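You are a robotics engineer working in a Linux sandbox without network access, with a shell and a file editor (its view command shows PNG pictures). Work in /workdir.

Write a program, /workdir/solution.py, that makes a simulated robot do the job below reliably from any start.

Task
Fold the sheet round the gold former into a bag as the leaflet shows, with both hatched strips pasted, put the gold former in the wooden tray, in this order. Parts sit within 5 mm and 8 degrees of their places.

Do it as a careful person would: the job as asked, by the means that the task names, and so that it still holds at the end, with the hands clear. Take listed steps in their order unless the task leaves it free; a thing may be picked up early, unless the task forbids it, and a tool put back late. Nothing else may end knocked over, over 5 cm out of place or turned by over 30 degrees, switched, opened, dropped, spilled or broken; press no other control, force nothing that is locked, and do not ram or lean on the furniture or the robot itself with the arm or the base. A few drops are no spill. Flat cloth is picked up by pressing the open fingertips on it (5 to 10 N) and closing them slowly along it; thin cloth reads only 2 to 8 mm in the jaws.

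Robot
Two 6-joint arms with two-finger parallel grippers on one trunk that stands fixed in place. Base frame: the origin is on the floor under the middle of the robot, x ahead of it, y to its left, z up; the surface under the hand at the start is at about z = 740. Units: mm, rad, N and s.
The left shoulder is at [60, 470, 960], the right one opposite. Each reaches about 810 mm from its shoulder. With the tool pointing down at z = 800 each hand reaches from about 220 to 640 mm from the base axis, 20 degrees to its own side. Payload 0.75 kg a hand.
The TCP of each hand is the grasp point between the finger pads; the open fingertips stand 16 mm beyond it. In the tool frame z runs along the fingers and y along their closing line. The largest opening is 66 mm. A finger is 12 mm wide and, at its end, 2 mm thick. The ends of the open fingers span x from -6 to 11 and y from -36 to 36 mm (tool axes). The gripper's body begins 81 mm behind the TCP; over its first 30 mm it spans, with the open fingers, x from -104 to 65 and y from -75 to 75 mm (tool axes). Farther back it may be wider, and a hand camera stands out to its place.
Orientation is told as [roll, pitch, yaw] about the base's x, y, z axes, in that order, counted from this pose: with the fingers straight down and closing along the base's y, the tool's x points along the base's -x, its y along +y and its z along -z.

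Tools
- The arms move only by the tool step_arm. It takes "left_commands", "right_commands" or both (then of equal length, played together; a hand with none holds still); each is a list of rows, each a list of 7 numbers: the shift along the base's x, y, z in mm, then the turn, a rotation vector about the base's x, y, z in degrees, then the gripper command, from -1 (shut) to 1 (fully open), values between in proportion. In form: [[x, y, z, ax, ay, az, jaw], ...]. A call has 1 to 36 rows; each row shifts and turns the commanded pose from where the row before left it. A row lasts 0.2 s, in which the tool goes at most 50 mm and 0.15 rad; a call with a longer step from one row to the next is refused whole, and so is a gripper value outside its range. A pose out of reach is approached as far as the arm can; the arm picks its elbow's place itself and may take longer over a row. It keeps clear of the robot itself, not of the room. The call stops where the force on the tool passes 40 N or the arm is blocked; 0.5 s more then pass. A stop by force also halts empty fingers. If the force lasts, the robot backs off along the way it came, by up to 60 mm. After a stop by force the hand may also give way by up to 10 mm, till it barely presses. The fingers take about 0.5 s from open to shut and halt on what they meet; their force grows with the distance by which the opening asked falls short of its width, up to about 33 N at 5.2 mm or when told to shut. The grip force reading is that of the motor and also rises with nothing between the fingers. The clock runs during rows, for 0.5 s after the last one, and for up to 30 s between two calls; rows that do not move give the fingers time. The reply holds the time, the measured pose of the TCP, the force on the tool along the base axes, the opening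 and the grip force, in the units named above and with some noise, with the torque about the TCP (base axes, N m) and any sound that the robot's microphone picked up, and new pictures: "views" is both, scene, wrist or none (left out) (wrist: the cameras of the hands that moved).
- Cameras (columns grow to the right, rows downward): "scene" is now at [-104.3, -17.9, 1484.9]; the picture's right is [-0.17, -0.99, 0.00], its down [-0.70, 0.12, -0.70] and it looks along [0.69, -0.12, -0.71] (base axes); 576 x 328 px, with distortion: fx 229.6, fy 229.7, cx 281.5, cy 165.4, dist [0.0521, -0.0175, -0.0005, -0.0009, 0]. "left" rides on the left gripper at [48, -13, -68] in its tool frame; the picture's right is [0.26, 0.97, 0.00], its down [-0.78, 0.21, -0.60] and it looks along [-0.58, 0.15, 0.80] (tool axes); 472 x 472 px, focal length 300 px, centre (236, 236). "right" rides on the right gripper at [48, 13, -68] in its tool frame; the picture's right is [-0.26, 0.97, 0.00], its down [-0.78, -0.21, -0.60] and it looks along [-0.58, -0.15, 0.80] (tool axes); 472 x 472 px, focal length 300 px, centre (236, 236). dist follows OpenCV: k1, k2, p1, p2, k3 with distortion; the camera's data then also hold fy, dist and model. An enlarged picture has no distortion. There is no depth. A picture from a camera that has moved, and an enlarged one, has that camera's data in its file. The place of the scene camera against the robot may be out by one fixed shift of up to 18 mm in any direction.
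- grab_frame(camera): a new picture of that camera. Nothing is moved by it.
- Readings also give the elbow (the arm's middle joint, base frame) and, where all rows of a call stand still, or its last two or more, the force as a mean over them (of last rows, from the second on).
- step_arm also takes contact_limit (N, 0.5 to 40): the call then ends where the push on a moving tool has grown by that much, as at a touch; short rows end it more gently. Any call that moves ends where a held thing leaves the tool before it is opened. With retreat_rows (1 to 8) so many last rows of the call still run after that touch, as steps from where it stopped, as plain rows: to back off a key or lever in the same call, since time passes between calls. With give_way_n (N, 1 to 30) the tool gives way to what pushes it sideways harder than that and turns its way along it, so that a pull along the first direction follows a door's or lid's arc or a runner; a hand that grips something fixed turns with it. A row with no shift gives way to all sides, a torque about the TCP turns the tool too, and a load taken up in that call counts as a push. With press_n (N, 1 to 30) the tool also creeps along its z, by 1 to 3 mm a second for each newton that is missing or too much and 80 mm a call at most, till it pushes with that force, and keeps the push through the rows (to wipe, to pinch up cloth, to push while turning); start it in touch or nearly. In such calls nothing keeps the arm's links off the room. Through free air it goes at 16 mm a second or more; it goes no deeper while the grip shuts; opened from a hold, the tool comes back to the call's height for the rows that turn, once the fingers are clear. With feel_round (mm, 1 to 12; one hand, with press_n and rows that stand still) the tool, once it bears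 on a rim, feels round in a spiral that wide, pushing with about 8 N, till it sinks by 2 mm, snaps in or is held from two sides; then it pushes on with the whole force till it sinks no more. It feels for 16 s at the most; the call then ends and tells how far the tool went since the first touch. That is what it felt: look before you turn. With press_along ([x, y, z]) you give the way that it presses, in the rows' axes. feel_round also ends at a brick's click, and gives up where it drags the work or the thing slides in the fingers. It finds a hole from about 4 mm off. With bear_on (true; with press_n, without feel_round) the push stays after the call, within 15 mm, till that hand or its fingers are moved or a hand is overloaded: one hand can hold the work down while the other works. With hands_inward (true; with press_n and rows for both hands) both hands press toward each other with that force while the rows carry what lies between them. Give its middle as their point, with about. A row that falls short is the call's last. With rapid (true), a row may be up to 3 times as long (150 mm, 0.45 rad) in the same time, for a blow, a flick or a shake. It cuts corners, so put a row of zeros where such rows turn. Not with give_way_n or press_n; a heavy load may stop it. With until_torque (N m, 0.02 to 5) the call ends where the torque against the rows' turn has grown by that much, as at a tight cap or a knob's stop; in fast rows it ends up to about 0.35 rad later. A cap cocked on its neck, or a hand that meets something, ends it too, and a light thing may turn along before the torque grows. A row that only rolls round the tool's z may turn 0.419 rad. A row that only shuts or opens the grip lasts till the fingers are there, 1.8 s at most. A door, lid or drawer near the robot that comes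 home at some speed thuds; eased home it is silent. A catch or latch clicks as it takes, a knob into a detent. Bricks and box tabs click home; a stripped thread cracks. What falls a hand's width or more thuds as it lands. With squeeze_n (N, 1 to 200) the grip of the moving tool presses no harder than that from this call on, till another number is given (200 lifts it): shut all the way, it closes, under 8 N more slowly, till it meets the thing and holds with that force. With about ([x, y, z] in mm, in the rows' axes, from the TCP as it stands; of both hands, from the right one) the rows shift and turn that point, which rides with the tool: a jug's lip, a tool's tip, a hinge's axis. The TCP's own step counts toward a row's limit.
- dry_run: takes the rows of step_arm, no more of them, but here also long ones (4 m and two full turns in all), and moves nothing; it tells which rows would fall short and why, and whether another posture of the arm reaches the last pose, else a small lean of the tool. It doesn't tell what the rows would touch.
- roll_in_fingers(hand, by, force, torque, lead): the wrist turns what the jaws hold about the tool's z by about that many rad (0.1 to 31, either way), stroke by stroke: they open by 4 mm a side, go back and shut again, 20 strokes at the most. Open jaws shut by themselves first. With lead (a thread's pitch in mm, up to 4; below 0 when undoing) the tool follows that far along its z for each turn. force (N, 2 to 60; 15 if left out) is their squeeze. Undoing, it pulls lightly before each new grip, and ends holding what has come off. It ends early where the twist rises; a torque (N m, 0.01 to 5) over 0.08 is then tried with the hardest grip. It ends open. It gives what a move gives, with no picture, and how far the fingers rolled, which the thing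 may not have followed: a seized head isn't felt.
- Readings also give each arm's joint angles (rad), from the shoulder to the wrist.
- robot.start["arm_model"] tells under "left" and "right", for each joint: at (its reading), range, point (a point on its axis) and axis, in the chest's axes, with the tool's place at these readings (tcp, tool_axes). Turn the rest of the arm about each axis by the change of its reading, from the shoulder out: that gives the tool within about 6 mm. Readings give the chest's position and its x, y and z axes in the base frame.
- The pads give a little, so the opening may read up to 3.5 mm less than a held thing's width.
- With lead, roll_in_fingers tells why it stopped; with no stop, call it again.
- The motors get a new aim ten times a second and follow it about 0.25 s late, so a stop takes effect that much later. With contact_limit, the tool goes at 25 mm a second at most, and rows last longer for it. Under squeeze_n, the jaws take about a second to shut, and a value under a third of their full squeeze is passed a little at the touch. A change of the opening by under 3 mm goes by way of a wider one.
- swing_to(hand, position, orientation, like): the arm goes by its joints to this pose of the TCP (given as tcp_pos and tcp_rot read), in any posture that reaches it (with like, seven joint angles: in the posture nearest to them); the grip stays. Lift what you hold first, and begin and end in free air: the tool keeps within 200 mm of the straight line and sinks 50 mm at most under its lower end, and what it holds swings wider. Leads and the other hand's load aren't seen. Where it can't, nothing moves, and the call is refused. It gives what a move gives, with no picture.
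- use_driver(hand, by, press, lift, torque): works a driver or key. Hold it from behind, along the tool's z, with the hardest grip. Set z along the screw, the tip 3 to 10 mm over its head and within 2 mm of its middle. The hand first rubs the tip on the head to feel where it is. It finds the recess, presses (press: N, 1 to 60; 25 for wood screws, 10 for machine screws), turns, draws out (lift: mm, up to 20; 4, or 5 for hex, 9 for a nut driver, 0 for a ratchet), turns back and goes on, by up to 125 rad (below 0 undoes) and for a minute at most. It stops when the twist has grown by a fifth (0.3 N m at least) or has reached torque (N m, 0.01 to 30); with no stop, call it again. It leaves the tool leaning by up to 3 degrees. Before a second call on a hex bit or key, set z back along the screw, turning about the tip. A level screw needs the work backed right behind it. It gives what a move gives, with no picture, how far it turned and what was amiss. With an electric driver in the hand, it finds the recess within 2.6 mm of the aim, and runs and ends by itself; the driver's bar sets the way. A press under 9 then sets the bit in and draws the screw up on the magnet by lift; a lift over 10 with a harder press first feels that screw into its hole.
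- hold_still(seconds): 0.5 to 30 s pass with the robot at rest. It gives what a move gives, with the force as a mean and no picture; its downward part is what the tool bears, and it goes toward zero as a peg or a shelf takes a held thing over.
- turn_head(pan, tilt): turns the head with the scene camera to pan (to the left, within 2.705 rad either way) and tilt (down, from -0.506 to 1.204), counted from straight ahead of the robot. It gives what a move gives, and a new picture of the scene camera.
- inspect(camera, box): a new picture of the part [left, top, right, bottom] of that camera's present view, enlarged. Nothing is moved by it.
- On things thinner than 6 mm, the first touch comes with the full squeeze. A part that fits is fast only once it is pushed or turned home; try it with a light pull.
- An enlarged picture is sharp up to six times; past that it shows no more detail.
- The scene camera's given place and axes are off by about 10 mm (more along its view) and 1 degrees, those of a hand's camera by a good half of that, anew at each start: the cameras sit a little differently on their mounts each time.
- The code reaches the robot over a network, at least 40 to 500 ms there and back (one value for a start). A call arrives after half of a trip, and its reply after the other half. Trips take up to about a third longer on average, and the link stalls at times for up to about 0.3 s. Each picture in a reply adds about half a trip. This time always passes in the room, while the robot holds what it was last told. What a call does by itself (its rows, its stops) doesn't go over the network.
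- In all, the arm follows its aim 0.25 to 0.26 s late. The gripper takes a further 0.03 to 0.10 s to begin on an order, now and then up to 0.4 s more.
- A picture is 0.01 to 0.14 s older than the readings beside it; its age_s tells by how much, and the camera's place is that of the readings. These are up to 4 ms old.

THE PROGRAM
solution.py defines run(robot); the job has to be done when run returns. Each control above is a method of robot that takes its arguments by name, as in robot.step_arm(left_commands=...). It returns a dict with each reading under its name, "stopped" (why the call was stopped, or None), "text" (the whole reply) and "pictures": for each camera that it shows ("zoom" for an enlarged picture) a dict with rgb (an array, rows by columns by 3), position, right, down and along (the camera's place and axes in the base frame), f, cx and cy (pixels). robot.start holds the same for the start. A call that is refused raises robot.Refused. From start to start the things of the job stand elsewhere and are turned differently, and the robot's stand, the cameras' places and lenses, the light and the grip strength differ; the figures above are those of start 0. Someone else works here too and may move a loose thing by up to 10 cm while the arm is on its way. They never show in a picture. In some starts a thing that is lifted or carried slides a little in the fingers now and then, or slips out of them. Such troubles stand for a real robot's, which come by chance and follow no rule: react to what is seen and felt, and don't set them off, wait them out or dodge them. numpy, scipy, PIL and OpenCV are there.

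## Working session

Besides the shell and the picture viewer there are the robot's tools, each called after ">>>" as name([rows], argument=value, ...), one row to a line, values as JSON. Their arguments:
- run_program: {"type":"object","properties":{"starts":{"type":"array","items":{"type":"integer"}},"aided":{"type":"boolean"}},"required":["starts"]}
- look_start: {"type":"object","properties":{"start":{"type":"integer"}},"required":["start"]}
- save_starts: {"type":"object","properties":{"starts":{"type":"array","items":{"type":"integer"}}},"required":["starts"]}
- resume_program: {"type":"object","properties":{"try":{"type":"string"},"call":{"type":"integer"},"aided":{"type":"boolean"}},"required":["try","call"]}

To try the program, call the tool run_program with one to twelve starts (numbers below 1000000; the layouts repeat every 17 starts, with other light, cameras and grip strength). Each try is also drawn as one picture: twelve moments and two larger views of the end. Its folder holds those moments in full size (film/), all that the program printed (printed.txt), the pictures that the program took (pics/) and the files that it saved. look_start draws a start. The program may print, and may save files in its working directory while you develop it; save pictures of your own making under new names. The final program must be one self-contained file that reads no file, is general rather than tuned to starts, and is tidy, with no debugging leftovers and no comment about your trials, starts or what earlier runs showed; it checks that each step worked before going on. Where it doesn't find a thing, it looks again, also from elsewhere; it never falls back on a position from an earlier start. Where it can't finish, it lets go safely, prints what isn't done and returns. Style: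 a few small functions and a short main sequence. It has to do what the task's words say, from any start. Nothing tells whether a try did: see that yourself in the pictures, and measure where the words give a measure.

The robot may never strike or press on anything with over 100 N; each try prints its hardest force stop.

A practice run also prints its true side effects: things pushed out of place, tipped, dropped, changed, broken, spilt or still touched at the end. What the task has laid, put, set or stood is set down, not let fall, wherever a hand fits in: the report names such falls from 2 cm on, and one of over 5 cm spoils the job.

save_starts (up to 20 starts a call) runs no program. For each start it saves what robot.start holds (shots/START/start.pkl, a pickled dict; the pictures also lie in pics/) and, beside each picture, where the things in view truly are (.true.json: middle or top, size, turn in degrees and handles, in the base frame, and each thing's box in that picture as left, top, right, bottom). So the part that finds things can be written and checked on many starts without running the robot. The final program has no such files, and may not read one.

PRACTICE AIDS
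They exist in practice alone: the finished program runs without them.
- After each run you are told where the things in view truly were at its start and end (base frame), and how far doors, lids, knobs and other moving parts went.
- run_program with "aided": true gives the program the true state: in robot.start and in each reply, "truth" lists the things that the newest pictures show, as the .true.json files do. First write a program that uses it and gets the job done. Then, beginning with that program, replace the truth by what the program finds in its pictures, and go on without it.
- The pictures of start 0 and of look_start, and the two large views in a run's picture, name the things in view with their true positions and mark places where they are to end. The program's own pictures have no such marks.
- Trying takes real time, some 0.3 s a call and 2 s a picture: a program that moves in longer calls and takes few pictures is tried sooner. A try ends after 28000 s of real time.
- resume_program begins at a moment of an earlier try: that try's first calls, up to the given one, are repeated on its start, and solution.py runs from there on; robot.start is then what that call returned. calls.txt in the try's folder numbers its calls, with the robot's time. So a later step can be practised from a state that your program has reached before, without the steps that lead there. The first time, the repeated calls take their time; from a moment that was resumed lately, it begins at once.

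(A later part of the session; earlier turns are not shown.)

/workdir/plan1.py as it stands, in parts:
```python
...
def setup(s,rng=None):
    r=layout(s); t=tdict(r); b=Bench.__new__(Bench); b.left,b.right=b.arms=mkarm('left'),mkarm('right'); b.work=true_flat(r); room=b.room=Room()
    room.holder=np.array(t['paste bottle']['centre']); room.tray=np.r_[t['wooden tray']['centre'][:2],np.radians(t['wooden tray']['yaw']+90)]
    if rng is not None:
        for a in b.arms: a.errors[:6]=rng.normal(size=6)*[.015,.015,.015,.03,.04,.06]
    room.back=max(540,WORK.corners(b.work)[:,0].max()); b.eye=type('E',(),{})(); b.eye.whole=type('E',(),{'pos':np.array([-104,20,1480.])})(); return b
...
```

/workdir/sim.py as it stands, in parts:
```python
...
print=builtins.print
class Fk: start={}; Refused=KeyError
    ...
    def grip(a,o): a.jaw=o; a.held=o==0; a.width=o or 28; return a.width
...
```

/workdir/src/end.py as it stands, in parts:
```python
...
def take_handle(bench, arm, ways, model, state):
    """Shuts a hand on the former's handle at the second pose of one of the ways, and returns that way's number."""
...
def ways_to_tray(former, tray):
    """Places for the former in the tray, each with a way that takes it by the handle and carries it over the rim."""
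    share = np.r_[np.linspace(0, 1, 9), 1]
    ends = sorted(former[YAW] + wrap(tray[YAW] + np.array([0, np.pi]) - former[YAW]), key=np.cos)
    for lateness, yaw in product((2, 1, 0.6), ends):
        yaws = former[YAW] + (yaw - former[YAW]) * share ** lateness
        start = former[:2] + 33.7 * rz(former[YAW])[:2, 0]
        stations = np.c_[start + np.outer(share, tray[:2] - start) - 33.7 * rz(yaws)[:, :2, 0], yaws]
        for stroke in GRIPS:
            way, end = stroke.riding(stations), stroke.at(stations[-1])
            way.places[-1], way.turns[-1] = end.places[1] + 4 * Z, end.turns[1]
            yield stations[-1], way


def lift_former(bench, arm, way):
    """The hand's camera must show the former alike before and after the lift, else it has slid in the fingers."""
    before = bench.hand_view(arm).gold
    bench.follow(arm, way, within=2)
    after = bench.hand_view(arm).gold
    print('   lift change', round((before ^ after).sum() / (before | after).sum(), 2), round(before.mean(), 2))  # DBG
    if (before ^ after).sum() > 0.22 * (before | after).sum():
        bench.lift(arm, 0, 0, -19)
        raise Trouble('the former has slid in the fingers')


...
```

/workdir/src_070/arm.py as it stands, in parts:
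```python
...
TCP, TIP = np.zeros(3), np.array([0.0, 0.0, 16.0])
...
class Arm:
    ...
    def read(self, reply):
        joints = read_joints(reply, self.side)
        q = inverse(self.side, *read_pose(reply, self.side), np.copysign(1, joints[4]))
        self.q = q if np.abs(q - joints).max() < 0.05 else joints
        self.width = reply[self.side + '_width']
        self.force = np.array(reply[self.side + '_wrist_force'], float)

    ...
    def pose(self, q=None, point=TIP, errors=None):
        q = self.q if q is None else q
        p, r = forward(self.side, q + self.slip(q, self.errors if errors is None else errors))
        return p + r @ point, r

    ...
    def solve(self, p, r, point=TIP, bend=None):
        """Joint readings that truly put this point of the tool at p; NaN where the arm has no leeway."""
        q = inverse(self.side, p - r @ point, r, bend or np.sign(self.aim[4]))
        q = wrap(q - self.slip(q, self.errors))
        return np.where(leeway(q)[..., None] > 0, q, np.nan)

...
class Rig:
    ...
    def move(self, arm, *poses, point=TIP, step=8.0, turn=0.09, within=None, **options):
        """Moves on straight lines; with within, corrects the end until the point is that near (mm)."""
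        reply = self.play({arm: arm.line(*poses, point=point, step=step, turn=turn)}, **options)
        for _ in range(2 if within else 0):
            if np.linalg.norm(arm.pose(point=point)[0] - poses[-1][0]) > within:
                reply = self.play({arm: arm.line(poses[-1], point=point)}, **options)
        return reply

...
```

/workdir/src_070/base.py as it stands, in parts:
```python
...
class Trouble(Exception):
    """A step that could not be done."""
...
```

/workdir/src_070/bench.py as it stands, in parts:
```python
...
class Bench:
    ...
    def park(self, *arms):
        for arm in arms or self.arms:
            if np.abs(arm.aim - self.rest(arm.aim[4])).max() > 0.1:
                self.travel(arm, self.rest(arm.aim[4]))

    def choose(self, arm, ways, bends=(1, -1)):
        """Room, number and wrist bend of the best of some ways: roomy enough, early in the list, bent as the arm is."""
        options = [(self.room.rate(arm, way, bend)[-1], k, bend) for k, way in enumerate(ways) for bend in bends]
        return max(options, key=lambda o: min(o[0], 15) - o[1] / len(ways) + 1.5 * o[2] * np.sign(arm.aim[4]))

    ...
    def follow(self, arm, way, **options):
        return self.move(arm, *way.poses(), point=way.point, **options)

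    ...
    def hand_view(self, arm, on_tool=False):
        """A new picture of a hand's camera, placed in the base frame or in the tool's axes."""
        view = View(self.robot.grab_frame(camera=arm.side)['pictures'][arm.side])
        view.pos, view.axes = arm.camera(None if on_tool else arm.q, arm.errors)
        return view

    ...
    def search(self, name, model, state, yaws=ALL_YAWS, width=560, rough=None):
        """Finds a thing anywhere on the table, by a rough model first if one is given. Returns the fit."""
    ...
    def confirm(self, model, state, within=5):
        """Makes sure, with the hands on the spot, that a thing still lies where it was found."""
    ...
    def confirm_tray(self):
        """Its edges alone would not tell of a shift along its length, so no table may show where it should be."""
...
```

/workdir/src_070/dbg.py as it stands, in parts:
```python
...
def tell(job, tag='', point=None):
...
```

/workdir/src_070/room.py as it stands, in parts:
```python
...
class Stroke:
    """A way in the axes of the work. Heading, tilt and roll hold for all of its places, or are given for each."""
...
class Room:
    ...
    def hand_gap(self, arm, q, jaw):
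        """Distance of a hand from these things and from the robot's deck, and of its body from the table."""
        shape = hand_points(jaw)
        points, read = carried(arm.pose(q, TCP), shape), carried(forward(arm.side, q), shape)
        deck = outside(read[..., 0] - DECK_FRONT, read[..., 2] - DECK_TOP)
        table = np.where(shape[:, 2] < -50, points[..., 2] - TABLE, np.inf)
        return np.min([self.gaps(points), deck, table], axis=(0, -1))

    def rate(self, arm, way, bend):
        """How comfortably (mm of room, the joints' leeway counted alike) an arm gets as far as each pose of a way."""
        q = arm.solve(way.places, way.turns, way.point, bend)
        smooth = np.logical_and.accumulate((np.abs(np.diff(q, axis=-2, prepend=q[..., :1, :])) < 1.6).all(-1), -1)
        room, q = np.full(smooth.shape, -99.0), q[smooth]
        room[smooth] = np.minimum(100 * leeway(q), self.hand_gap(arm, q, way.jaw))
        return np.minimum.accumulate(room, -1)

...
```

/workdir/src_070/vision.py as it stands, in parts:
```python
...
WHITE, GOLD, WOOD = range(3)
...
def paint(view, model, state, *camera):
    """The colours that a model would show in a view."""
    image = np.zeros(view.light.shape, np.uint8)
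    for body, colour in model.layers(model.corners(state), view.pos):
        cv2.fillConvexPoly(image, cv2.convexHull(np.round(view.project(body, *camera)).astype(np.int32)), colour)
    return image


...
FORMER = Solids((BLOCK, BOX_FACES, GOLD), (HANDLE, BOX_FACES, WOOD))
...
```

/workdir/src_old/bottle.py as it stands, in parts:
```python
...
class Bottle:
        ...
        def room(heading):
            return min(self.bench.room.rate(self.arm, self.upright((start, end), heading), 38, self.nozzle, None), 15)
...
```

View /tmp/m.png

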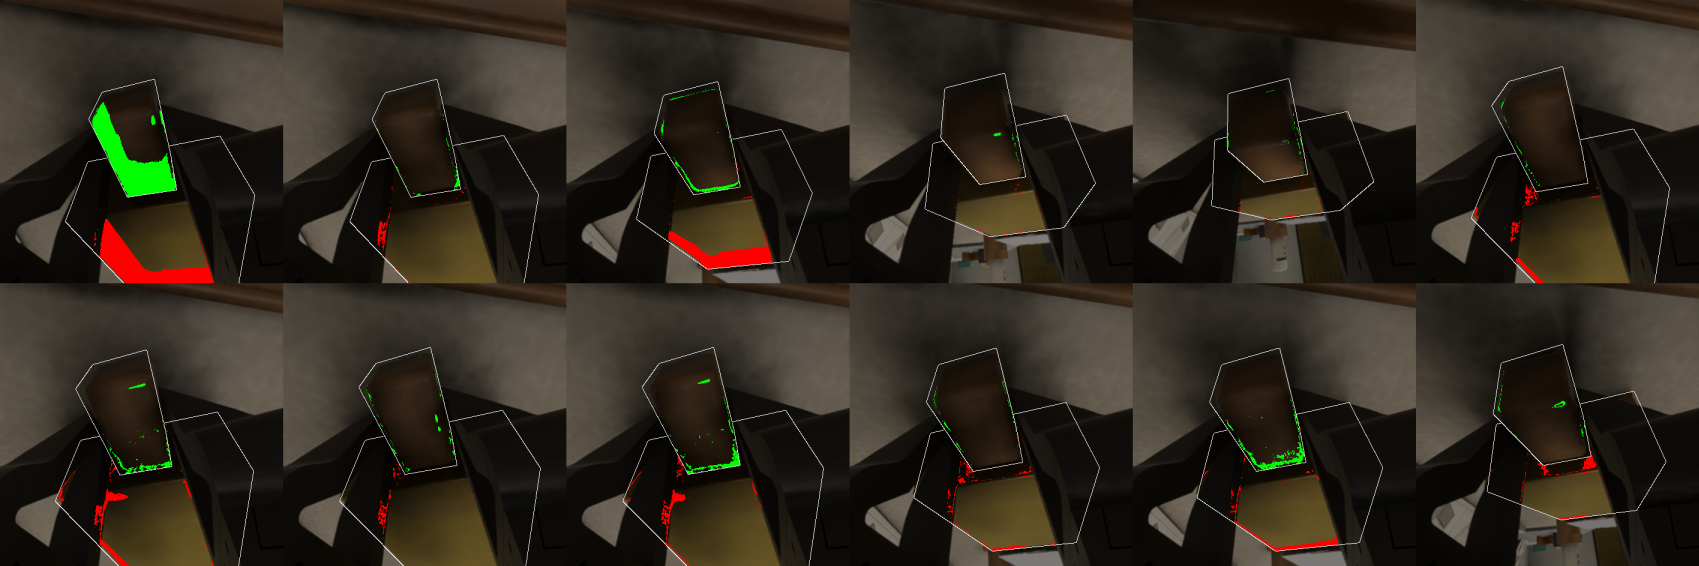

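```bash
cd /workdir && python - <<'X'
s=open('src/end.py').read()
i=s.index('def lift_former')
s=s[:i]+'''def lift_former(bench, arm, way, former):
    """The hand's camera must show the former alike before and after the lift, else it has slid in the fingers."""
    before = bench.hand_view(arm)
    bench.follow(arm, way[2:3], within=2)
    after, colours = bench.hand_view(arm), paint(before, FORMER, former)
    kept = np.r_[after.gold[before.gold & (colours == GOLD)], after.wood[before.wood & (colours == WOOD)]]
    print('   lift kept', round(kept.mean(), 2), len(kept))  # DBG
    if kept.sum() < 0.8 * len(kept):
        bench.move(arm, (way.places[1] + 12 * Z, way.turns[1]), point=TCP, step=4, free=False)
        raise Trouble('the former has slid in the fingers')


def put_former_in_tray(bench):
    former = bench.search('former', FORMER, bench.work[:3]).state
    goals, ways = zip(*ways_to_tray(former, bench.room.tray))
    arm = max(bench.arms[::-1], key=lambda a: min(bench.choose(a, ways)[0], 12))
    k = take_handle(bench, arm, ways, FORMER, former)
    way = ways[k]
    print('   grip', k, arm.side)  # DBG
    lift_former(bench, arm, way, former)
    try:
        bench.follow(arm, way[2:-1], step=16, within=2)
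        tell(bench, 'over')  # DBG
        bench.confirm_tray()
    except Trouble:
        passed = 2 + np.linalg.norm(way.places[2:-1] - arm.pose(point=TCP)[0], axis=1).argmin()
        bench.follow(arm, way[passed:0:-1], free=False)
        raise
    bench.follow(arm, way[-1:], step=4, free=False)
    bench.grip(arm, 50)
    bench.park()
    bench.confirm(FORMER, goals[k], within=18)
'''
s=s.replace("share = np.r_[np.linspace(0, 1, 9), 1]","share = np.r_[np.linspace(0, 1, 19), 1]")
open('src/end.py','w').write(s)
X
cat src/push.py src/tube.py src/survey.py; cat sim.py | head -80
```

```text
# ---------------------------------------------------------------- shifting the work to where the hands can get at it

class Push:
    """Fingertips bear on a point of the former and drive it, with its sheet, straight on or round a pivot."""
    SHARES = np.linspace(0, 1, 13)
    FARTHEST, WIDEST = 120, np.radians(72)

    def __init__(self, contact, heading, pivot=None):
        self.ahead, self.pivot, self.strokes = rz(np.radians(heading))[:, 0], pivot, []
        self.sense = 0 if pivot is None else np.sign((contact[0] - pivot) * heading)
        for tilt in (25, 0):
            for aside in (0, 90, -90, 180) if self.sense else (0, 180):
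                overhang = 0.4 - np.tan(np.radians(tilt)) * np.cos(np.radians(aside))
                touch = contact - self.ahead * (5 + 17 * max(overhang, 0))
                places = [touch - 10 * self.ahead + 55 * Z, touch - 10 * self.ahead, touch]
                self.strokes.append(Stroke(places, heading + aside, tilt, 0, 0 if self.sense else OPEN, (3, 0, 16)))

    def stations(self, start, shares=SHARES):
        turn = self.sense * self.WIDEST * shares
        if self.sense:
            local = np.c_[self.pivot * (1 - np.cos(turn)), -self.pivot * np.sin(turn), turn]
        else:
            local = np.outer(self.FARTHEST * shares, self.ahead)
        return carried((start, rz(start[..., YAW])), local)


def side_pushes(handle_pivot):
    return [Push((u, v * sign, z), 90 * sign, pivot) for sign in (1, -1)
            for u, v, z, pivot in ((8, -49.5, 32, None), (133, -14, 22, handle_pivot), (-64, -49.5, 32, 110))]


TUBE_PUSHES = [Push((92.7, 0, 32), 180)] + side_pushes(-88)
SHEET_PUSHES = [Push((92.7, 0, 32), 180)] + side_pushes(-50) + [Push((-77.3, 0, 32), 0)]
YAW_WEIGHT = np.array([1, 1, 130])


def footprint(state):
    """Points along the edges of the work, in its own axes."""
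    corners = WORK.corners(np.r_[0, 0, 0, state[3:]]) - TABLE * Z
    panels = corners[16:56].reshape(-1, 4, 3)
    edges = [panels + (np.roll(panels, 1, 1) - panels) * k / 3 for k in range(3)]
    return np.unique(np.vstack([corners[8:16], np.reshape(edges, (-1, 3))]).round(), axis=0)


def least_room(needs, stations):
    """The least of the rooms that several needs have at each station."""
    room = np.full(len(stations), 20.0)
    for need in needs:
        hopeful = room > -8
        if hopeful.any():
            room[hopeful] = np.minimum(room[hopeful], need(stations[hopeful]))
    return room


def outcomes(bench, pushes, starts):
    """All that one push can do from these stations: rows of station, cost, and numbers of start, push and share."""
    shape, rows = footprint(bench.work), []
    for k, push in enumerate(pushes):
        stations = push.stations(starts)
        gap = np.minimum.accumulate(bench.room.clearance(shape, stations[:, 1:]), 1)
        room = np.max([bench.room.rate(arm, s.riding(stations), 1) for arm in bench.arms for s in push.strokes], 0)[:, 3:]
        i, j = np.nonzero((gap > -6) & (room > 4))
        cost = 4 * np.maximum(6 - gap[i, j], 0) + 2 * np.maximum(12 - room[i, j], 0)
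        rows.append(np.c_[stations[i, j + 1], cost, i, np.full(len(i), k), j + 1])
    return np.vstack(rows)


def first_push(bench, pushes, goals, needs, enough):
    """Beam search for a short row of pushes that ends at a good station; gives the first one and its share, if any."""
    tree = cKDTree(np.vstack([goals + [0, 0, 2 * np.pi * k] for k in (-1, 0, 1)]) * YAW_WEIGHT)
    beam = np.r_[bench.work[:2], wrap(bench.work[YAW]), np.zeros(4)][None]
    for depth in range(9):
        found = outcomes(bench, pushes, beam[:, :3])
        if not len(found):
            break
        if depth:
            parents = beam[found[:, 4].astype(int)]
            found[:, 3], found[:, 5:] = found[:, 3] + parents[:, 3], parents[:, 5:]
        distance = tree.query(found[:, :3] * YAW_WEIGHT)[0]
        near = found[distance < 20]
        room = least_room(needs, near[:, :3])
        if (room >= enough).any():
            best = near[np.where(room >= enough, room - 0.2 * near[:, 3] - 0.05 * near[:, 6], -np.inf).argmax()]
            print('   plan', depth + 1, best[:3] * [1, 1, 57.3], best[3:])  # DBG
            return pushes[int(best[5])], int(best[6])
        found = found[np.argsort(distance + found[:, 3])]
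        beam = found[np.sort(np.unique(np.round(found[:, :3] * YAW_WEIGHT / 35), axis=0, return_index=True)[1])[:30]]
    return None


def shove(bench, push, count):
    stations = push.stations(bench.work[:3])[:count + 1]
    ways = [stroke.riding(stations) for stroke in push.strokes]
    arm = max(bench.arms, key=lambda a: bench.choose(a, ways)[0])
    way = ways[bench.approach(arm, ways)]
    bench.confirm(WORK, bench.work)
    bench.follow(arm, way[1:2])
    bench.follow(arm, way[2:], free=False)
    bench.work[:3] = stations[-1]
    bench.lift(arm, *-8 * push.ahead)
    bench.park(arm)
    print('   pushed by', arm.side, 'to', stations[-1] * [1, 1, 57.3])  # DBG


def arrange(bench, pushes, needs, yaws):
    """Pushes the work about until it lies at one of these yaws (degrees) with room for what is to be done next."""
    grid = np.array(np.meshgrid(np.arange(330, 521, 13), np.arange(-80, 281, 13), np.radians(yaws))).reshape(3, -1).T
    room = least_room(needs, grid)
    enough = min(14, room.max() - 3)
    for _ in range(16):
        print('   stations', room.max(), enough, (room >= enough).sum(), least_room(needs, bench.work[None, :3]))  # DBG
        if least_room(needs, bench.work[None, :3])[0] >= max(enough - 4, -5):
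            return
        plan = first_push(bench, pushes, grid[room >= enough], needs, max(enough, -4))
        enough -= 0.5 if plan else 4
        if plan:
            shove(bench, *plan)
            bench.confirm_tray()
            bench.find_work()
    raise Trouble('the work cannot be pushed to where the hands can get at it')


# ---------------------------------------------------------------- the tube: sides up, left back down, right back on top

def blade(roll):
    """The tip of the lower finger of an open hand that is rolled by a quarter turn."""
    return 3, 34.3 * np.sign(roll), 16


def wing_stroke(sign, keys, roll=0):
    """A stroke across the left (1) or the right (-1) wing. Each key is a distance from the middle, a height and a tilt."""
    v, z, tilt = np.transpose(keys)
    return Stroke(np.c_[0 * v, sign * v - 0.6, z], -90 * sign, tilt, roll, OPEN, blade(roll) if roll else TIP)


def scoops(sign):
    keys = ((168, 60, 25), (165, 13, 25), (140, 12, 25), (125, 25, 30), (100, 42, 36), (75, 48, 42), (51, 43, 47),
            (105, 48, 38), (142, 62, 30))
    return [wing_stroke(sign, keys, roll) for roll in (90, -90)]


def side_stroke(sign):
    return wing_stroke(sign, ((147, 100, 32), (143, 52, 34), (118, 68, 44), (86, 76, 52), (54, 44, 55)))


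def back_stroke(sign):
    keys = ((60, 50), (56, 86), (33, 76), (27, 57)) if sign > 0 else ((60, 50), (56, 94), (15, 84), (0, 58))
    return wing_stroke(sign, [(v, z, 55) for v, z in keys])


def wing_room(bench, arm, strokes, stations):
    """The room that an arm has for some strokes on the wing that lies on its side."""
    signs, room = wing_of(arm, stations), np.zeros(len(stations))
    for sign in set(signs):
        room[signs == sign] = bench.room.best(arm, strokes(sign), stations[signs == sign])
    return room


def wing_of(arm, station):
    return -SENSE[arm.side] * np.sign(np.cos(station[..., YAW]))


def tube_needs(bench):
    needs = [lambda s: 100 * (np.abs(np.cos(s[:, YAW])) - 0.65), lambda s: s[:, X] - 318,
             lambda s: 3 * bench.room.clearance(footprint(FLAT), s), partial(paste_room, bench, 'side')]
    for strokes in (lambda sign: [side_stroke(sign)], lambda sign: [back_stroke(sign)], scoops):
        needs += [partial(wing_room, bench, arm, strokes) for arm in bench.arms]
    return needs


def together(bench, ways, part, **options):
    paths = {arm: arm.line(*way[part].poses(), point=way.point, step=6) for arm, way in ways.items()}
    bench.rig.play(paths, **options)


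def start_both(bench, strokes):
    ways = {}
    for arm in bench.arms:
        options = [stroke.at(bench.work) for stroke in strokes(wing_of(arm, bench.work))]
        ways[arm] = options[bench.approach(arm, options)]
    return ways


def raise_wings(bench):
    """Both hands scoop the wings up at once, so that their pushes on the work cancel."""
    ways = start_both(bench, scoops)
    bench.confirm(WORK, bench.work)
    together(bench, ways, slice(1, 2))
    together(bench, ways, slice(2, -2), free=False)
    bench.robot.hold_still(seconds=5)
    together(bench, ways, slice(-2, None), free=False)
    tell(bench, 'released')  # DBG
    bench.work[[L_SIDE, R_SIDE, L_BACK, R_BACK]] = np.radians([48, 48, 8, 8])


def find_mouth(bench):
    """How far along the former its top is covered by paper."""
    view, u = bench.eye.look(bench.at(0, 0, 25), 400), np.arange(-77, 92)
    pixels = view.project(WORK.place(bench.work, box(u, (-30, 0, 30), (50,)).reshape(-1, 3, 3)))
    paper = 1 - 2 * view.sample(view.gold, pixels) - view.sample(view.dark, pixels)
    print('   mouth', u[np.cumsum(paper.mean(1)).argmax()])  # DBG
    return u[np.cumsum(paper.mean(1)).argmax()]


def fold_tube(bench):
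    ways = start_both(bench, lambda sign: [side_stroke(sign)])
    bench.confirm(WORK, bench.work)
    together(bench, ways, slice(1, None), free=False)
    arms = sorted(bench.arms, key=lambda a: -wing_of(a, bench.work))
    for arm, force in zip(arms, (4, 7)):
        bench.follow(arm, back_stroke(wing_of(arm, bench.work)).at(bench.work), step=6, free=False)
        arm.push = -force * Z
        bench.rig.play({arm: [arm.aim]}, free=False, ease=False)
    bench.robot.hold_still(seconds=6)
    bench.work[[L_SIDE, R_SIDE, L_BACK, R_BACK]] = np.pi / 2
    for arm in arms:
        bench.lift(arm, 0, 25 * wing_of(arm, bench.work), 30)
    bench.park()
    if find_mouth(bench) < 40:
        bench.work[[L_SIDE, R_SIDE, L_BACK, R_BACK]] = np.radians(48)
        raise Trouble('the seam has sprung open')


# ---------------------------------------------------------------- finding things, and tying cameras and arms together

class Eye:
    """The scene camera, turned to the table once. It gives enlarged pictures round a place."""

    def __init__(self, robot):
        self.robot = robot
        self.picture = robot.turn_head(pan=0.2, tilt=0.9)['pictures']['scene']
        self.whole = View(self.picture)
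        self.errors = np.zeros(6)

    def camera(self, _, errors):
        return self.whole.pos + errors[3:], rot(errors[:3]) @ self.whole.axes

    def look(self, place, width):
        whole, (pos, axes) = self.whole, self.camera(None, self.errors)
        n = (whole.project(place, pos, axes) - whole.centre) / whole.f
        k1, k2 = self.picture.get('dist', (0, 0))[:2]
        size = np.array(whole.light.shape[::-1])
        half = size / 2 * np.clip(width * whole.f / ((place - pos) @ axes[:, 2]) / size[0], 1 / 6, 1)
        middle = np.clip(whole.centre + whole.f * n * (1 + k1 * (n @ n) + k2 * (n @ n) ** 2), half, size - half)
        reply = self.robot.inspect(camera='scene', box=[int(k) for k in np.r_[middle - half, middle + half]])
        view = View(reply['pictures']['zoom'])
        view.pos, view.axes = pos, axes
        return view


def locate(view, model, yaws):
    """How well (0 to 1) the image of a model on the table can cover a patch of its colour, and where."""
    mask = (view.gold if model.colour == GOLD else view.wood).astype(np.uint8)
    mask = cv2.morphologyEx(cv2.morphologyEx(mask, cv2.MORPH_OPEN, np.ones((2, 2))), cv2.MORPH_CLOSE, np.ones((3, 3)))
    count, labels, stats, middles = cv2.connectedComponentsWithStats(mask)
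    best = 0.0, np.zeros(3)
    for k in range(1, count):
        target = view.on_level(middles[k], TABLE + 25)[:2]
        if stats[k, cv2.CC_STAT_AREA] < 80 or not (190 < target[0] < 720 and -520 < target[1] < 700):
            continue
        patch = labels == k
        for yaw in yaws:
            trial = np.r_[target, yaw]
            for _ in range(2):
                m = cv2.moments((paint(view, model, trial) == model.colour).astype(np.uint8))
                if m['m00']:
                    trial[:2] += target - view.on_level(np.array([m['m10'], m['m01']]) / m['m00'], TABLE + 25)[:2]
            image = paint(view, model, trial)
            right = np.where(image == model.colour, patch, (image == WOOD) & view.wood)
            score = np.count_nonzero(right) / np.count_nonzero(patch | (image != WHITE))
            if score > best[0]:
                best = score, trial
    return best


class Survey:
    """Finds the errors of arms and cameras from sightings of the work, which lies still at each of its stations."""
    ARM = np.r_[0.03, 0.03, 0.03, 0.045, 0.05, 0.08, 0.0015, [0.008] * 3, [7.0] * 3]
    EYE = np.r_[[0.015] * 3, [12.0] * 3]
    NOISE = np.r_[[0.0015] * 3, [0.3] * 3]

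    def __init__(self, rig, eye):
        self.parts = {rig.left: np.arange(13), rig.right: np.arange(13, 26), eye: np.arange(26, 32)}
        self.spread = np.r_[self.ARM, self.ARM, self.EYE]
        self.prior, self.x = np.zeros(32), np.zeros(32)
        self.sightings = []
        self.solve()

    @property
    def station(self):
        return self.x[-3:].copy()

    def new_station(self, state, spread):
        self.prior, self.x = np.r_[self.prior, state[:3]], np.r_[self.x, state[:3]]
        self.spread = np.r_[self.spread, spread]

    def add(self, carrier, q, fit):
        """Takes in a fit of the work, or of the fingers, that had only the camera free."""
        doubt = np.linalg.inv(fit.information[-6:, -6:] + 1e-6 * np.eye(6)) + np.diag(self.NOISE ** 2)
        weight = np.linalg.cholesky(np.linalg.inv(doubt)).T
        used = np.r_[self.parts[carrier], np.arange(-3, 0) + len(self.x)]
        state = fit.state if fit.model is WORK else None
        self.sightings.append((used, partial(self.miss, carrier, q, state, *fit.camera(), fit.pivot, weight)))
        self.solve()

    @staticmethod
    def miss(carrier, q, state, pos, axes, pivot, weight, x):
        p, r = carrier.camera(q, x[:-3])
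        if state is not None:
            turn = rz(state[YAW] - x[-1])
            p, r = turn @ (p - [x[-3], x[-2], 0]) + [state[X], state[Y], 0], turn @ r
        turn = axes @ r.T
        return weight @ np.r_[rotvec(turn), pos + turn @ (pivot - p) - pivot]

    def solve(self):
        for _ in range(2):
            matrix, pull = np.eye(len(self.x)), (self.prior - self.x) / self.spread
            for used, miss in self.sightings:
                m = miss(self.x[used])
                slope = np.array([miss(self.x[used] + s) - m for s in np.diag(1e-3 * self.spread[used])]) * 1e3
                trust = 1 / (1 + m @ m / 20)
                matrix[np.ix_(used, used)] += trust * slope @ slope.T
                pull[used] -= trust * slope @ m
            self.x += np.linalg.solve(matrix, pull) * self.spread
        for carrier, used in self.parts.items():
            carrier.errors = self.x[used]


def sight_work(view, state, turn, shift, pivot=None):
    """Fits the camera to the work at a known state, from a rough start if need be."""
    fits = [Fit(view, WORK, state, 0, turn, shift, pivot).refine((16, 8), (COLOUR,)).refine((8, 5, 3))]
    for reaches in ((12, 6), (40, 20, 10)):
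        if fits[-1].share < 0.8:
            fit = Fit(view, WORK, state, 0, turn, shift, pivot).centre_on(view.gold, [WORK.corners(state)[:8]], 80)
            fits.append(fit.refine(reaches, (COLOUR,)).refine((12, 6, 4, 3)))
    return max(fits, key=lambda f: f.share)


def sight_fingers(arm, pictures):
    """Fits the hand camera to the open fingers, which stay sharp in the mean of several pictures."""
    view = View(dict(pictures[0], rgb=np.mean([p['rgb'] for p in pictures], 0).astype(np.uint8)))
    view.pos, view.axes = arm.camera(None, arm.errors)
    view.tint, view.dark = -0.7 * np.exp(view.light), np.zeros_like(view.dark)
    fits = [Fit(view, FINGERS, np.zeros(3), 0, 0.004, 6, np.zeros(3)).refine(reaches)
            for reaches in ((45, 20, 10, 5), (16, 8, 5))]
    return max(fits, key=lambda f: f.count)
# kinematic dry run of the whole job with stubbed senses: sim.py seeds...
import time,sys,json,glob
for f in 'base arm vision survey room bench push bottle tube end main dbg'.split(): exec(compile(''.join(l if '# DBG' not in l else '\n' for l in open(f'src/{f}.py')),f'src/{f}.py','exec'))
src=open('plan1.py').read(); exec(src[src.index('def layout'):src.index('def sim(')])
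print=builtins.print
class Fk: start={}; Refused=KeyError
b0=restore(Fk(),'runs/059_start28/k009.pkl')
def one(s):
    rng=np.random.default_rng(s); b=setup(s%17,rng); log=[]; n=rng.normal
    b.room.holder=np.r_[b.room.holder[:2]+n(size=2)*3,0]; b.room.tray+=n(size=3)*[3,3,.01]; b.work[:3]+=n(size=3)*[3,3,.01]
    rig=b.rig=Rig.__new__(Rig); rig.left,rig.right=b.arms; b.move,b.grip=rig.move,None; worst=[99,'']; calls=[0]
    for a,a0 in zip(b.arms,b0.arms): a.mount=a0.mount; a.width=66; a.force=np.zeros(3); a.push=np.zeros(3)
    def play(paths,**k):
        calls[0]+=max(map(len,paths.values()))+6
        for a,p in paths.items():
            g=b.room.hand_gap(a,np.array(p),max(a.jaw,a.width if a.jaw==0 and a.held else 0)).min()
            if g<worst[0] and not (a is b.left and any(f.name in('take','put_back','fly') for f in traceback.extract_stack())): worst[:]=g,a.side+':'+'/'.join(f.name for f in traceback.extract_stack()[2:-1])
            a.q=a.aim=p[-1]
        d=cdist(*[carried(a.pose(point=TCP),hand_points(a.jaw)) for a in b.arms]).min()
        if d<12: log.append(f'HANDS{d:.0f}')
    def grip(a,o): a.jaw=o; a.held=o==0; a.width=o or 28; return a.width
    def setp(a,q): a.q=a.aim=q
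    for a in b.arms: a.held=False
    rig.play=play; b.grip=grip; rig.set_posture=setp
    b.robot=type('R',(),{'hold_still':lambda *a,**k:None,'Refused':KeyError})()
    def fw(): b.work[:3]+=n(size=3)*[2.5,2.5,.025]
    b.find_work=fw; b.brace=None; b.confirm_tray=b.find_tray=b.find_holder=lambda:None; b.confirm=lambda *a,**k:None; b.hand_view=lambda *a,**k:type("V",(),{"gold":np.ones(3,bool)})
    b.search=lambda *a,**k:type('F',(),{'state':b.work[:3].copy()})
    G=globals(); G['sight_band']=lambda v,ax:(np.r_[b.room.holder[:2],857],ax) if ax[2]==-1 else (Bottle.NOZZLE-101*unit(Bottle.NOZZLE),unit(Bottle.NOZZLE))
    G['bare_spots']=lambda *a:[]; m=iter([83,83,-77]); G['find_mouth']=lambda *a:next(m)
    G['look_at_end']=lambda *a:type('F',(),{'scan':lambda k,v:v[-1],'share':1})
    sh=G.setdefault('shove0',shove)
    def sh2(bench,push,count): log.append('p'); sh(bench,push,count)
    G['shove']=sh2
    try:
        for prepare,steps in STAGES[1:]:
            if prepare is not Bench.find_tray: prepare(b)
            log.append(str((b.work[:3]*[1,1,57.3]).round().astype(int)))
            for f in steps.values(): f(b)
            let_go(b)
        res='ok'
    except Trouble as e: res='FAIL '+str(e)+' '+'/'.join(f.name for f in traceback.extract_tb(e.__traceback__)[1:])
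    print(s,s%17,res,''.join(log),f'gap {worst[0]:.0f} {worst[1] if worst[0]<3 else ""} {calls[0]/5:.0f}s',flush=True)
for s in map(int,sys.argv[1:]): one(s)
```

```bash
cd /workdir && python - <<'X'
s=open('sim.py').read()
s=s.replace('{"gold":np.ones(3,bool)}','{"gold":np.ones(3,bool),"wood":np.ones(3,bool)}').replace("    G['bare_spots']=","    G['paint']=lambda *a:np.ones(3)\n    G['bare_spots']=")
open('sim.py','w').write(s)
X
nproc; (python sim.py $(seq 0 16) > /tmp/s1.txt 2>&1 & python sim.py $(seq 17 33) > /tmp/s2.txt 2>&1; wait); cat /tmp/s1.txt /tmp/s2.txt | cut -c1-170
```

```text
2
Traceback (most recent call last):
  File "/workdir/sim.py", line 45, in <module>
    for s in map(int,sys.argv[1:]): one(s)
                                    ~~~^^^
  File "/workdir/sim.py", line 38, in one
    if prepare is not Bench.find_tray: prepare(b)
                                       ~~~~~~~^^^
  File "src/main.py", line 32, in hold_tube
    model = bench.find_work().model
            ^^^^^^^^^^^^^^^^^^^^^^^
AttributeError: 'NoneType' object has no attribute 'model'
Traceback (most recent call last):
  File "/workdir/sim.py", line 45, in <module>
    for s in map(int,sys.argv[1:]): one(s)
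                                    ~~~^^^
  File "/workdir/sim.py", line 38, in one
    if prepare is not Bench.find_tray: prepare(b)
                                       ~~~~~~~^^^
  File "src/main.py", line 32, in hold_tube
    model = bench.find_work().model
            ^^^^^^^^^^^^^^^^^^^^^^^
AttributeError: 'NoneType' object has no attribute 'model'
```

```bash
cd /workdir && sed -i "s/def fw(): b.work\[:3\]+=n(size=3)\*\[2.5,2.5,.025\]/def fw(): b.work[:3]+=n(size=3)*[2.5,2.5,.025]; return type('F',(),{'model':WORK})/" sim.py; (python sim.py $(seq 0 16) > /tmp/s1.txt 2>&1 & python sim.py $(seq 17 33) > /tmp/s2.txt 2>&1; wait); cat /tmp/s1.txt /tmp/s2.txt | cut -c1-170
```

```text
0 0 ok p[355 154   2]HANDS9pp[371 100 -83][371 100 -83] gap -7 left:paste/lift/carry/move 453s
1 1 ok pp[355 156  14]HANDS9ppp[350 126 -93][350 126 -93] gap -7 left:paste/lift/carry/move 494s
2 2 ok p[ 463   15 -194]HANDS9pp[392 -21 -88][392 -21 -88] gap -7 left:paste/lift/carry/move 458s
3 3 ok pp[ 385   80 -163]HANDS9pp[394  28 -90][394  28 -90] gap -7 left:paste/lift/carry/move 476s
4 4 ok pp[346 181   7]HANDS9pp[389 183 -72][389 183 -72] gap -8 left:close_end/fold_flaps/<genexpr>/<genexpr>/fold_flap/follow/move 493s
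5 5 ok pp[364 116 171]HANDS9pp[ 434   69 -102][ 434   69 -102] gap -7 left:paste/lift/carry/move 492s
6 6 ok p[339 156  -7]HANDS9pp[416 159 -87][416 159 -87] gap -7 left:paste/lift/carry/move 472s
7 7 ok pp[393 119  -6]HANDS9pp[425  98 -76][425  98 -76] gap -7 left:paste/lift/carry/move 481s
8 8 ok p[ 415  143 -196]HANDS9ppp[ 370  118 -107]HANDS11HANDS11[ 370  118 -107] gap -7 left:paste/lift/carry/move 498s
9 9 ok p[ 358   40 -166]HANDS9ppp[402  21 -72][402  21 -72] gap -7 left:paste/lift/carry/move 476s
10 10 ok pp[ 433   94 -171]HANDS9pp[395  65 -89][395  65 -89] gap -7 left:paste/lift/carry/move 472s
11 11 ok p[327 160  11]HANDS9pppp[ 358  126 -109]HANDS11HANDS11[ 358  126 -109] gap -7 left:paste/lift/carry/move 522s
12 12 ok pp[ 382   71 -191]HANDS9ppp[370  68 -84][370  68 -84] gap -7 left:paste/lift/carry/move 487s
13 13 ok pp[ 403  194 -191]HANDS9ppp[424 201 -97][424 201 -97] gap -7 left:paste/lift/carry/move 506s
14 14 ok p[423 133 167]HANDS9pp[ 358  121 -104][ 358  121 -104] gap -7 left:paste/lift/carry/move 474s
15 15 ok pp[379 111  13]HANDS9pp[378  47 -76][378  47 -76] gap -7 left:paste/lift/carry/move 479s
16 16 ok pppp[353 174 171]HANDS9pp[ 364  104 -103]HANDS11HANDS11[ 364  104 -103] gap -7 left:paste/lift/carry/move 523s
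17 0 ok p[355 153   1]HANDS9pp[368 114 -80][368 114 -80] gap -7 left:paste/lift/carry/move 458s
18 1 ok pp[367 126 -11]HANDS9ppp[354 117 -91][354 117 -91] gap -7 left:paste/lift/carry/move 494s
19 2 ok p[ 456   20 -195]HANDS9pp[368  20 -97][368  20 -97] gap -7 left:paste/lift/carry/move 456s
20 3 ok pp[ 369   76 -169]HANDS9pp[366  27 -97][366  27 -97] gap -7 left:paste/lift/carry/move 478s
21 4 FAIL no room for the right hand put_former_in_tray/take_handle/approach p[352 173   9]HANDS9pp[391 160 -71][391 160 -71] gap -7 left:paste/lift/carry/move 429s
22 5 ok p[333 154  10]HANDS9ppp[ 415  106 -105][ 415  106 -105] gap -7 left:paste/lift/carry/move 501s
23 6 ok pp[401 159  -6]HANDS9pp[435 136 -83][435 136 -83] gap -7 left:paste/lift/carry/move 487s
24 7 ok pp[401 115 -12]HANDS9pp[427  99 -79][427  99 -79] gap -7 left:paste/lift/carry/move 479s
25 8 ok p[ 408  145 -194]HANDS9ppp[ 386  118 -103][ 386  118 -103] gap -7 left:paste/lift/carry/move 477s
26 9 ok pp[ 379   44 -162]HANDS9pp[ 384   18 -103][ 384   18 -103] gap -7 left:paste/lift/carry/move 476s
27 10 ok pp[ 485   95 -193]HANDS9pppp[411  93 -81][411  93 -81] gap -7 left:paste/lift/carry/move 513s
28 11 ok p[333 172  15]HANDS9pppp[ 353  126 -105]HANDS11HANDS11[ 353  126 -105] gap -7 left:paste/lift/carry/move 510s
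29 12 ok ppp[ 380   84 -167]HANDS9pp[369  39 -89][369  39 -89] gap -7 left:paste/lift/carry/move 484s
30 13 ok pp[ 397  192 -190]HANDS9ppp[429 211 -97][429 211 -97] gap -7 left:paste/lift/carry/move 506s
31 14 ok p[417 166 165]HANDS9pp[341 126 -85][341 126 -85] gap -7 left:paste/lift/carry/move 467s
32 15 ok pp[395  93   8]HANDS9pp[437  62 -76][437  62 -76] gap -7 left:paste/lift/carry/move 482s
33 16 ok pppp[376 158   0]HANDS9pp[390 116 -73][390 116 -73] gap -7 left:paste/lift/carry/move 522s
```

```bash
cd /workdir && cat > t.py <<'X'
import re
s=open('sim.py').read(); exec(s[:s.index('def one')])
rows=[(int(l.split()[1]),np.array(re.findall(r'\[([^\]]*)\]',l)[1].split(),float)) for f in ('/tmp/s1.txt','/tmp/s2.txt') for l in open(f)]
def G(u,h,t,r,p,z): return Stroke([(u,0,k) for k in (80,26,z)],h,t+np.r_[0,0,p if h else -p],r,55,TCP)
def fam(p,z,us=(114,119,123)): return [G(u,h,t,r,p,z) for t in (10,0,20,27,35) for u,(h,r) in zip(us,((180,0),(180,180),(0,0))) if h or t<25]
V={'p5':fam(5,58),'p0':fam(0,66),'old':fam(0,64,(122,)*3)}
for L,st in sorted(rows,key=lambda r:r[0]):
    out=[]
    for rep in range(2):
        rng=np.random.default_rng(L*7+rep+int(st[0])); b=setup(L,rng); n=rng.normal; b.room.tray+=n(size=3)*[3,3,.05]
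        f=st/[1,1,57.3]+n(size=3)*[8,8,.04]
        for k,g in V.items():
            GRIPS=g; goals,ways=zip(*ways_to_tray(f,b.room.tray))
            R=np.array([[b.room.rate(a,w,be)[-1] for w in ways] for a in b.arms for be in (1,-1)])
            out.append(f'{k} {R.max():3.0f}/{(R>4).sum():2d}')
        out.append('|')
    print(L,st,*out,flush=True)
X
python t.py 2>&1 | cut -c1-150
```

```text
0 [371. 100. -83.] p5   9/16 p0   9/24 old   9/17 | p5   9/18 p0   9/20 old   9/20 |
0 [368. 114. -80.] p5   9/12 p0   9/17 old   9/13 | p5   9/18 p0   9/26 old   9/29 |
1 [350. 126. -93.] p5   9/ 9 p0   9/11 old   9/11 | p5   9/ 9 p0   9/12 old   9/11 |
1 [354. 117. -91.] p5   9/ 9 p0   9/11 old   9/11 | p5   9/10 p0   9/12 old   9/12 |
2 [392. -21. -88.] p5   9/12 p0   9/18 old   9/18 | p5   9/12 p0   9/18 old   9/21 |
2 [368.  20. -97.] p5   9/15 p0   9/18 old   9/18 | p5   9/16 p0   9/19 old   9/18 |
3 [394.  28. -90.] p5   9/33 p0   9/45 old   9/45 | p5   9/30 p0   9/46 old   9/46 |
3 [366.  27. -97.] p5   9/36 p0   9/40 old   9/39 | p5   9/33 p0   9/40 old   9/39 |
4 [389. 183. -72.] p5   8/ 1 p0   8/ 2 old   8/ 2 | p5 -99/ 0 p0 -99/ 0 old -99/ 0 |
4 [391. 160. -71.] p5   5/ 2 p0   6/ 5 old   6/ 4 | p5 -99/ 0 p0   1/ 0 old   0/ 0 |
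5 [ 434.   69. -102.] p5   9/30 p0   9/37 old   9/35 | p5   9/31 p0   9/34 old   9/34 |
5 [ 415.  106. -105.] p5   9/21 p0   9/24 old   9/21 | p5   9/26 p0   9/33 old   9/30 |
6 [416. 159. -87.] p5   9/11 p0   9/15 old   9/ 8 | p5   9/22 p0   9/26 old   9/22 |
6 [435. 136. -83.] p5   9/12 p0   9/19 old   9/19 | p5   9/ 5 p0   9/12 old   9/11 |
7 [425.  98. -76.] p5   8/ 6 p0   8/ 9 old   8/12 | p5   8/ 9 p0   8/12 old   8/12 |
7 [427.  99. -79.] p5   8/ 7 p0   8/ 9 old   8/ 9 | p5   8/ 7 p0   8/ 9 old   8/ 9 |
8 [ 370.  118. -107.] p5   9/17 p0   9/18 old   9/18 | p5   9/22 p0   9/27 old   9/27 |
8 [ 386.  118. -103.] p5   9/24 p0   9/30 old   9/30 | p5   9/27 p0   9/30 old   9/30 |
9 [402.  21. -72.] p5   9/22 p0   9/24 old   9/24 | p5   9/22 p0   9/27 old   9/27 |
9 [ 384.   18. -103.] p5   9/21 p0   9/21 old   9/21 | p5   9/21 p0   9/24 old   9/24 |
10 [395.  65. -89.] p5   9/27 p0   9/31 old   9/28 | p5   9/21 p0   9/31 old   9/31 |
10 [411.  93. -81.] p5   8/ 6 p0   8/12 old   8/12 | p5   9/22 p0   9/26 old   9/20 |
11 [ 358.  126. -109.] p5   9/11 p0   9/16 old   9/15 | p5   9/11 p0   9/15 old   8/15 |
11 [ 353.  126. -105.] p5   9/13 p0   9/15 old   9/15 | p5   9/13 p0   9/15 old   9/15 |
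12 [370.  68. -84.] p5   9/ 9 p0   9/ 9 old   9/ 9 | p5   9/ 9 p0   9/12 old   9/11 |
12 [369.  39. -89.] p5   9/ 9 p0   9/12 old   9/12 | p5   9/ 9 p0   9/ 9 old   9/ 9 |
13 [424. 201. -97.] p5   9/21 p0   9/29 old   9/25 | p5   9/31 p0   9/37 old   9/34 |
13 [429. 211. -97.] p5   9/19 p0   9/27 old   9/25 | p5   9/27 p0   9/28 old   9/28 |
14 [ 358.  121. -104.] p5   9/14 p0   9/17 old   9/17 | p5   9/16 p0   9/19 old   9/19 |
14 [341. 126. -85.] p5   9/15 p0   9/17 old   9/17 | p5   9/15 p0   9/20 old   9/17 |
15 [378.  47. -76.] p5   9/15 p0   9/18 old   9/17 | p5   9/16 p0   9/18 old   9/18 |
15 [437.  62. -76.] p5   8/11 p0   8/12 old   8/12 | p5   8/ 6 p0   8/ 6 old   8/11 |
16 [ 364.  104. -103.] p5   9/23 p0   9/28 old   9/23 | p5   9/29 p0   9/34 old   9/30 |
16 [390. 116. -73.] p5   7/ 6 p0   7/ 7 old   8/ 6 | p5   9/16 p0   9/17 old   9/16 |
```

```bash
cd /workdir && cat > t.py <<'X'
s=open('sim.py').read(); exec(s[:s.index('def one')])
np.set_printoptions(linewidth=200)
for L in range(17):
    b=setup(L,np.random.default_rng(0)); print(L,b.room.tray*[1,1,57.3],b.room.holder)
L,st,rep=4,np.array([389,183,-72.]),1
rng=np.random.default_rng(L*7+rep+int(st[0])); b=setup(L,rng); n=rng.normal; b.room.tray+=n(size=3)*[3,3,.05]
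f=st/[1,1,57.3]+n(size=3)*[8,8,.04]; print(f*[1,1,57.3],b.room.tray*[1,1,57.3])
goals,ways=zip(*ways_to_tray(f,b.room.tray))
for a in b.arms:
  for be in (1,-1):
    for k,w in enumerate(ways[26:52]):
        q=a.solve(w.places,w.turns,w.point,be); ok=~np.isnan(q[:,0]); g=b.room.hand_gap(a,np.nan_to_num(q),55)
        if ok.sum()>6: print(a.side,be,k//13,k%13,''.join('.' if not o else '#' if x>3 else 'x' for o,x in zip(ok,g)))
X
python t.py 2>&1 | cut -c1-150
```

```text
0 [ 466. -188.  -10.] [430. 430. 821.]
1 [ 438. -116.   22.] [430. 430. 821.]
2 [ 557. -287.  -13.] [480. 330. 821.]
3 [ 426. -216.    3.] [480. 330. 821.]
4 [399. -83.  -5.] [430. 430. 821.]
5 [ 384. -198.   18.] [380. 430. 821.]
6 [ 366. -133.    4.] [330. 480. 821.]
7 [ 532. -175.    0.] [480. 430. 821.]
8 [ 405. -125.    4.] [380. 430. 821.]
9 [ 470. -242.   -6.] [380. 330. 821.]
10 [ 450. -181.    3.] [480. 380. 821.]
11 [395. -82.  18.] [380. 430. 821.]
12 [ 521. -204.   -1.] [430. 380. 821.]
13 [399. -35.  -8.] [380. 530. 821.]
14 [ 435. -137.   16.] [380. 480. 821.]
15 [ 490. -237.   11.] [430. 380. 821.]
16 [ 358. -157.   27.] [380. 480. 821.]
[400.3 184.  -73. ] [398.2 -84.8   0.5]
left 1 0 0 #####............####.
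left 1 0 1 ###..............xxxx.
left 1 0 2 #################.....
left 1 0 3 #################.....
left 1 0 4 #################.....
left 1 0 5 ##################....
left 1 0 8 ################......
left 1 1 2 #########.............
left 1 1 8 ############..........
left -1 0 0 ..###............####.
left -1 0 8 ################......
right 1 0 0 ....##################
right 1 0 1 ....######..##########
right 1 0 2 .......###..##########
right 1 0 3 .....#################
right 1 0 4 .....#####..##########
right 1 0 5 .....#####..##########
right 1 0 6 ...###################
right 1 0 7 ...########.####xxxxxx
right 1 0 8 .........#..##########
right 1 0 9 ...###################
right 1 0 10 ...#############xxxxxx
right 1 0 11 #.#######....#########
right 1 0 12 #.#######....#xxxxxxxx
right 1 1 2 ..............xxxxxxxx
right 1 1 8 .............#########
right -1 0 0 ....####......########
right -1 0 1 ....####......########
right -1 0 6 ...#######..##########
right -1 0 7 ...#######..####xxxxxx
right -1 0 9 ...########.##########
right -1 0 10 ...########.####xxxxxx
right -1 0 11 #.########...#########
right -1 0 12 #.########...#xxxxxxxx
right -1 1 8 .............#########
```

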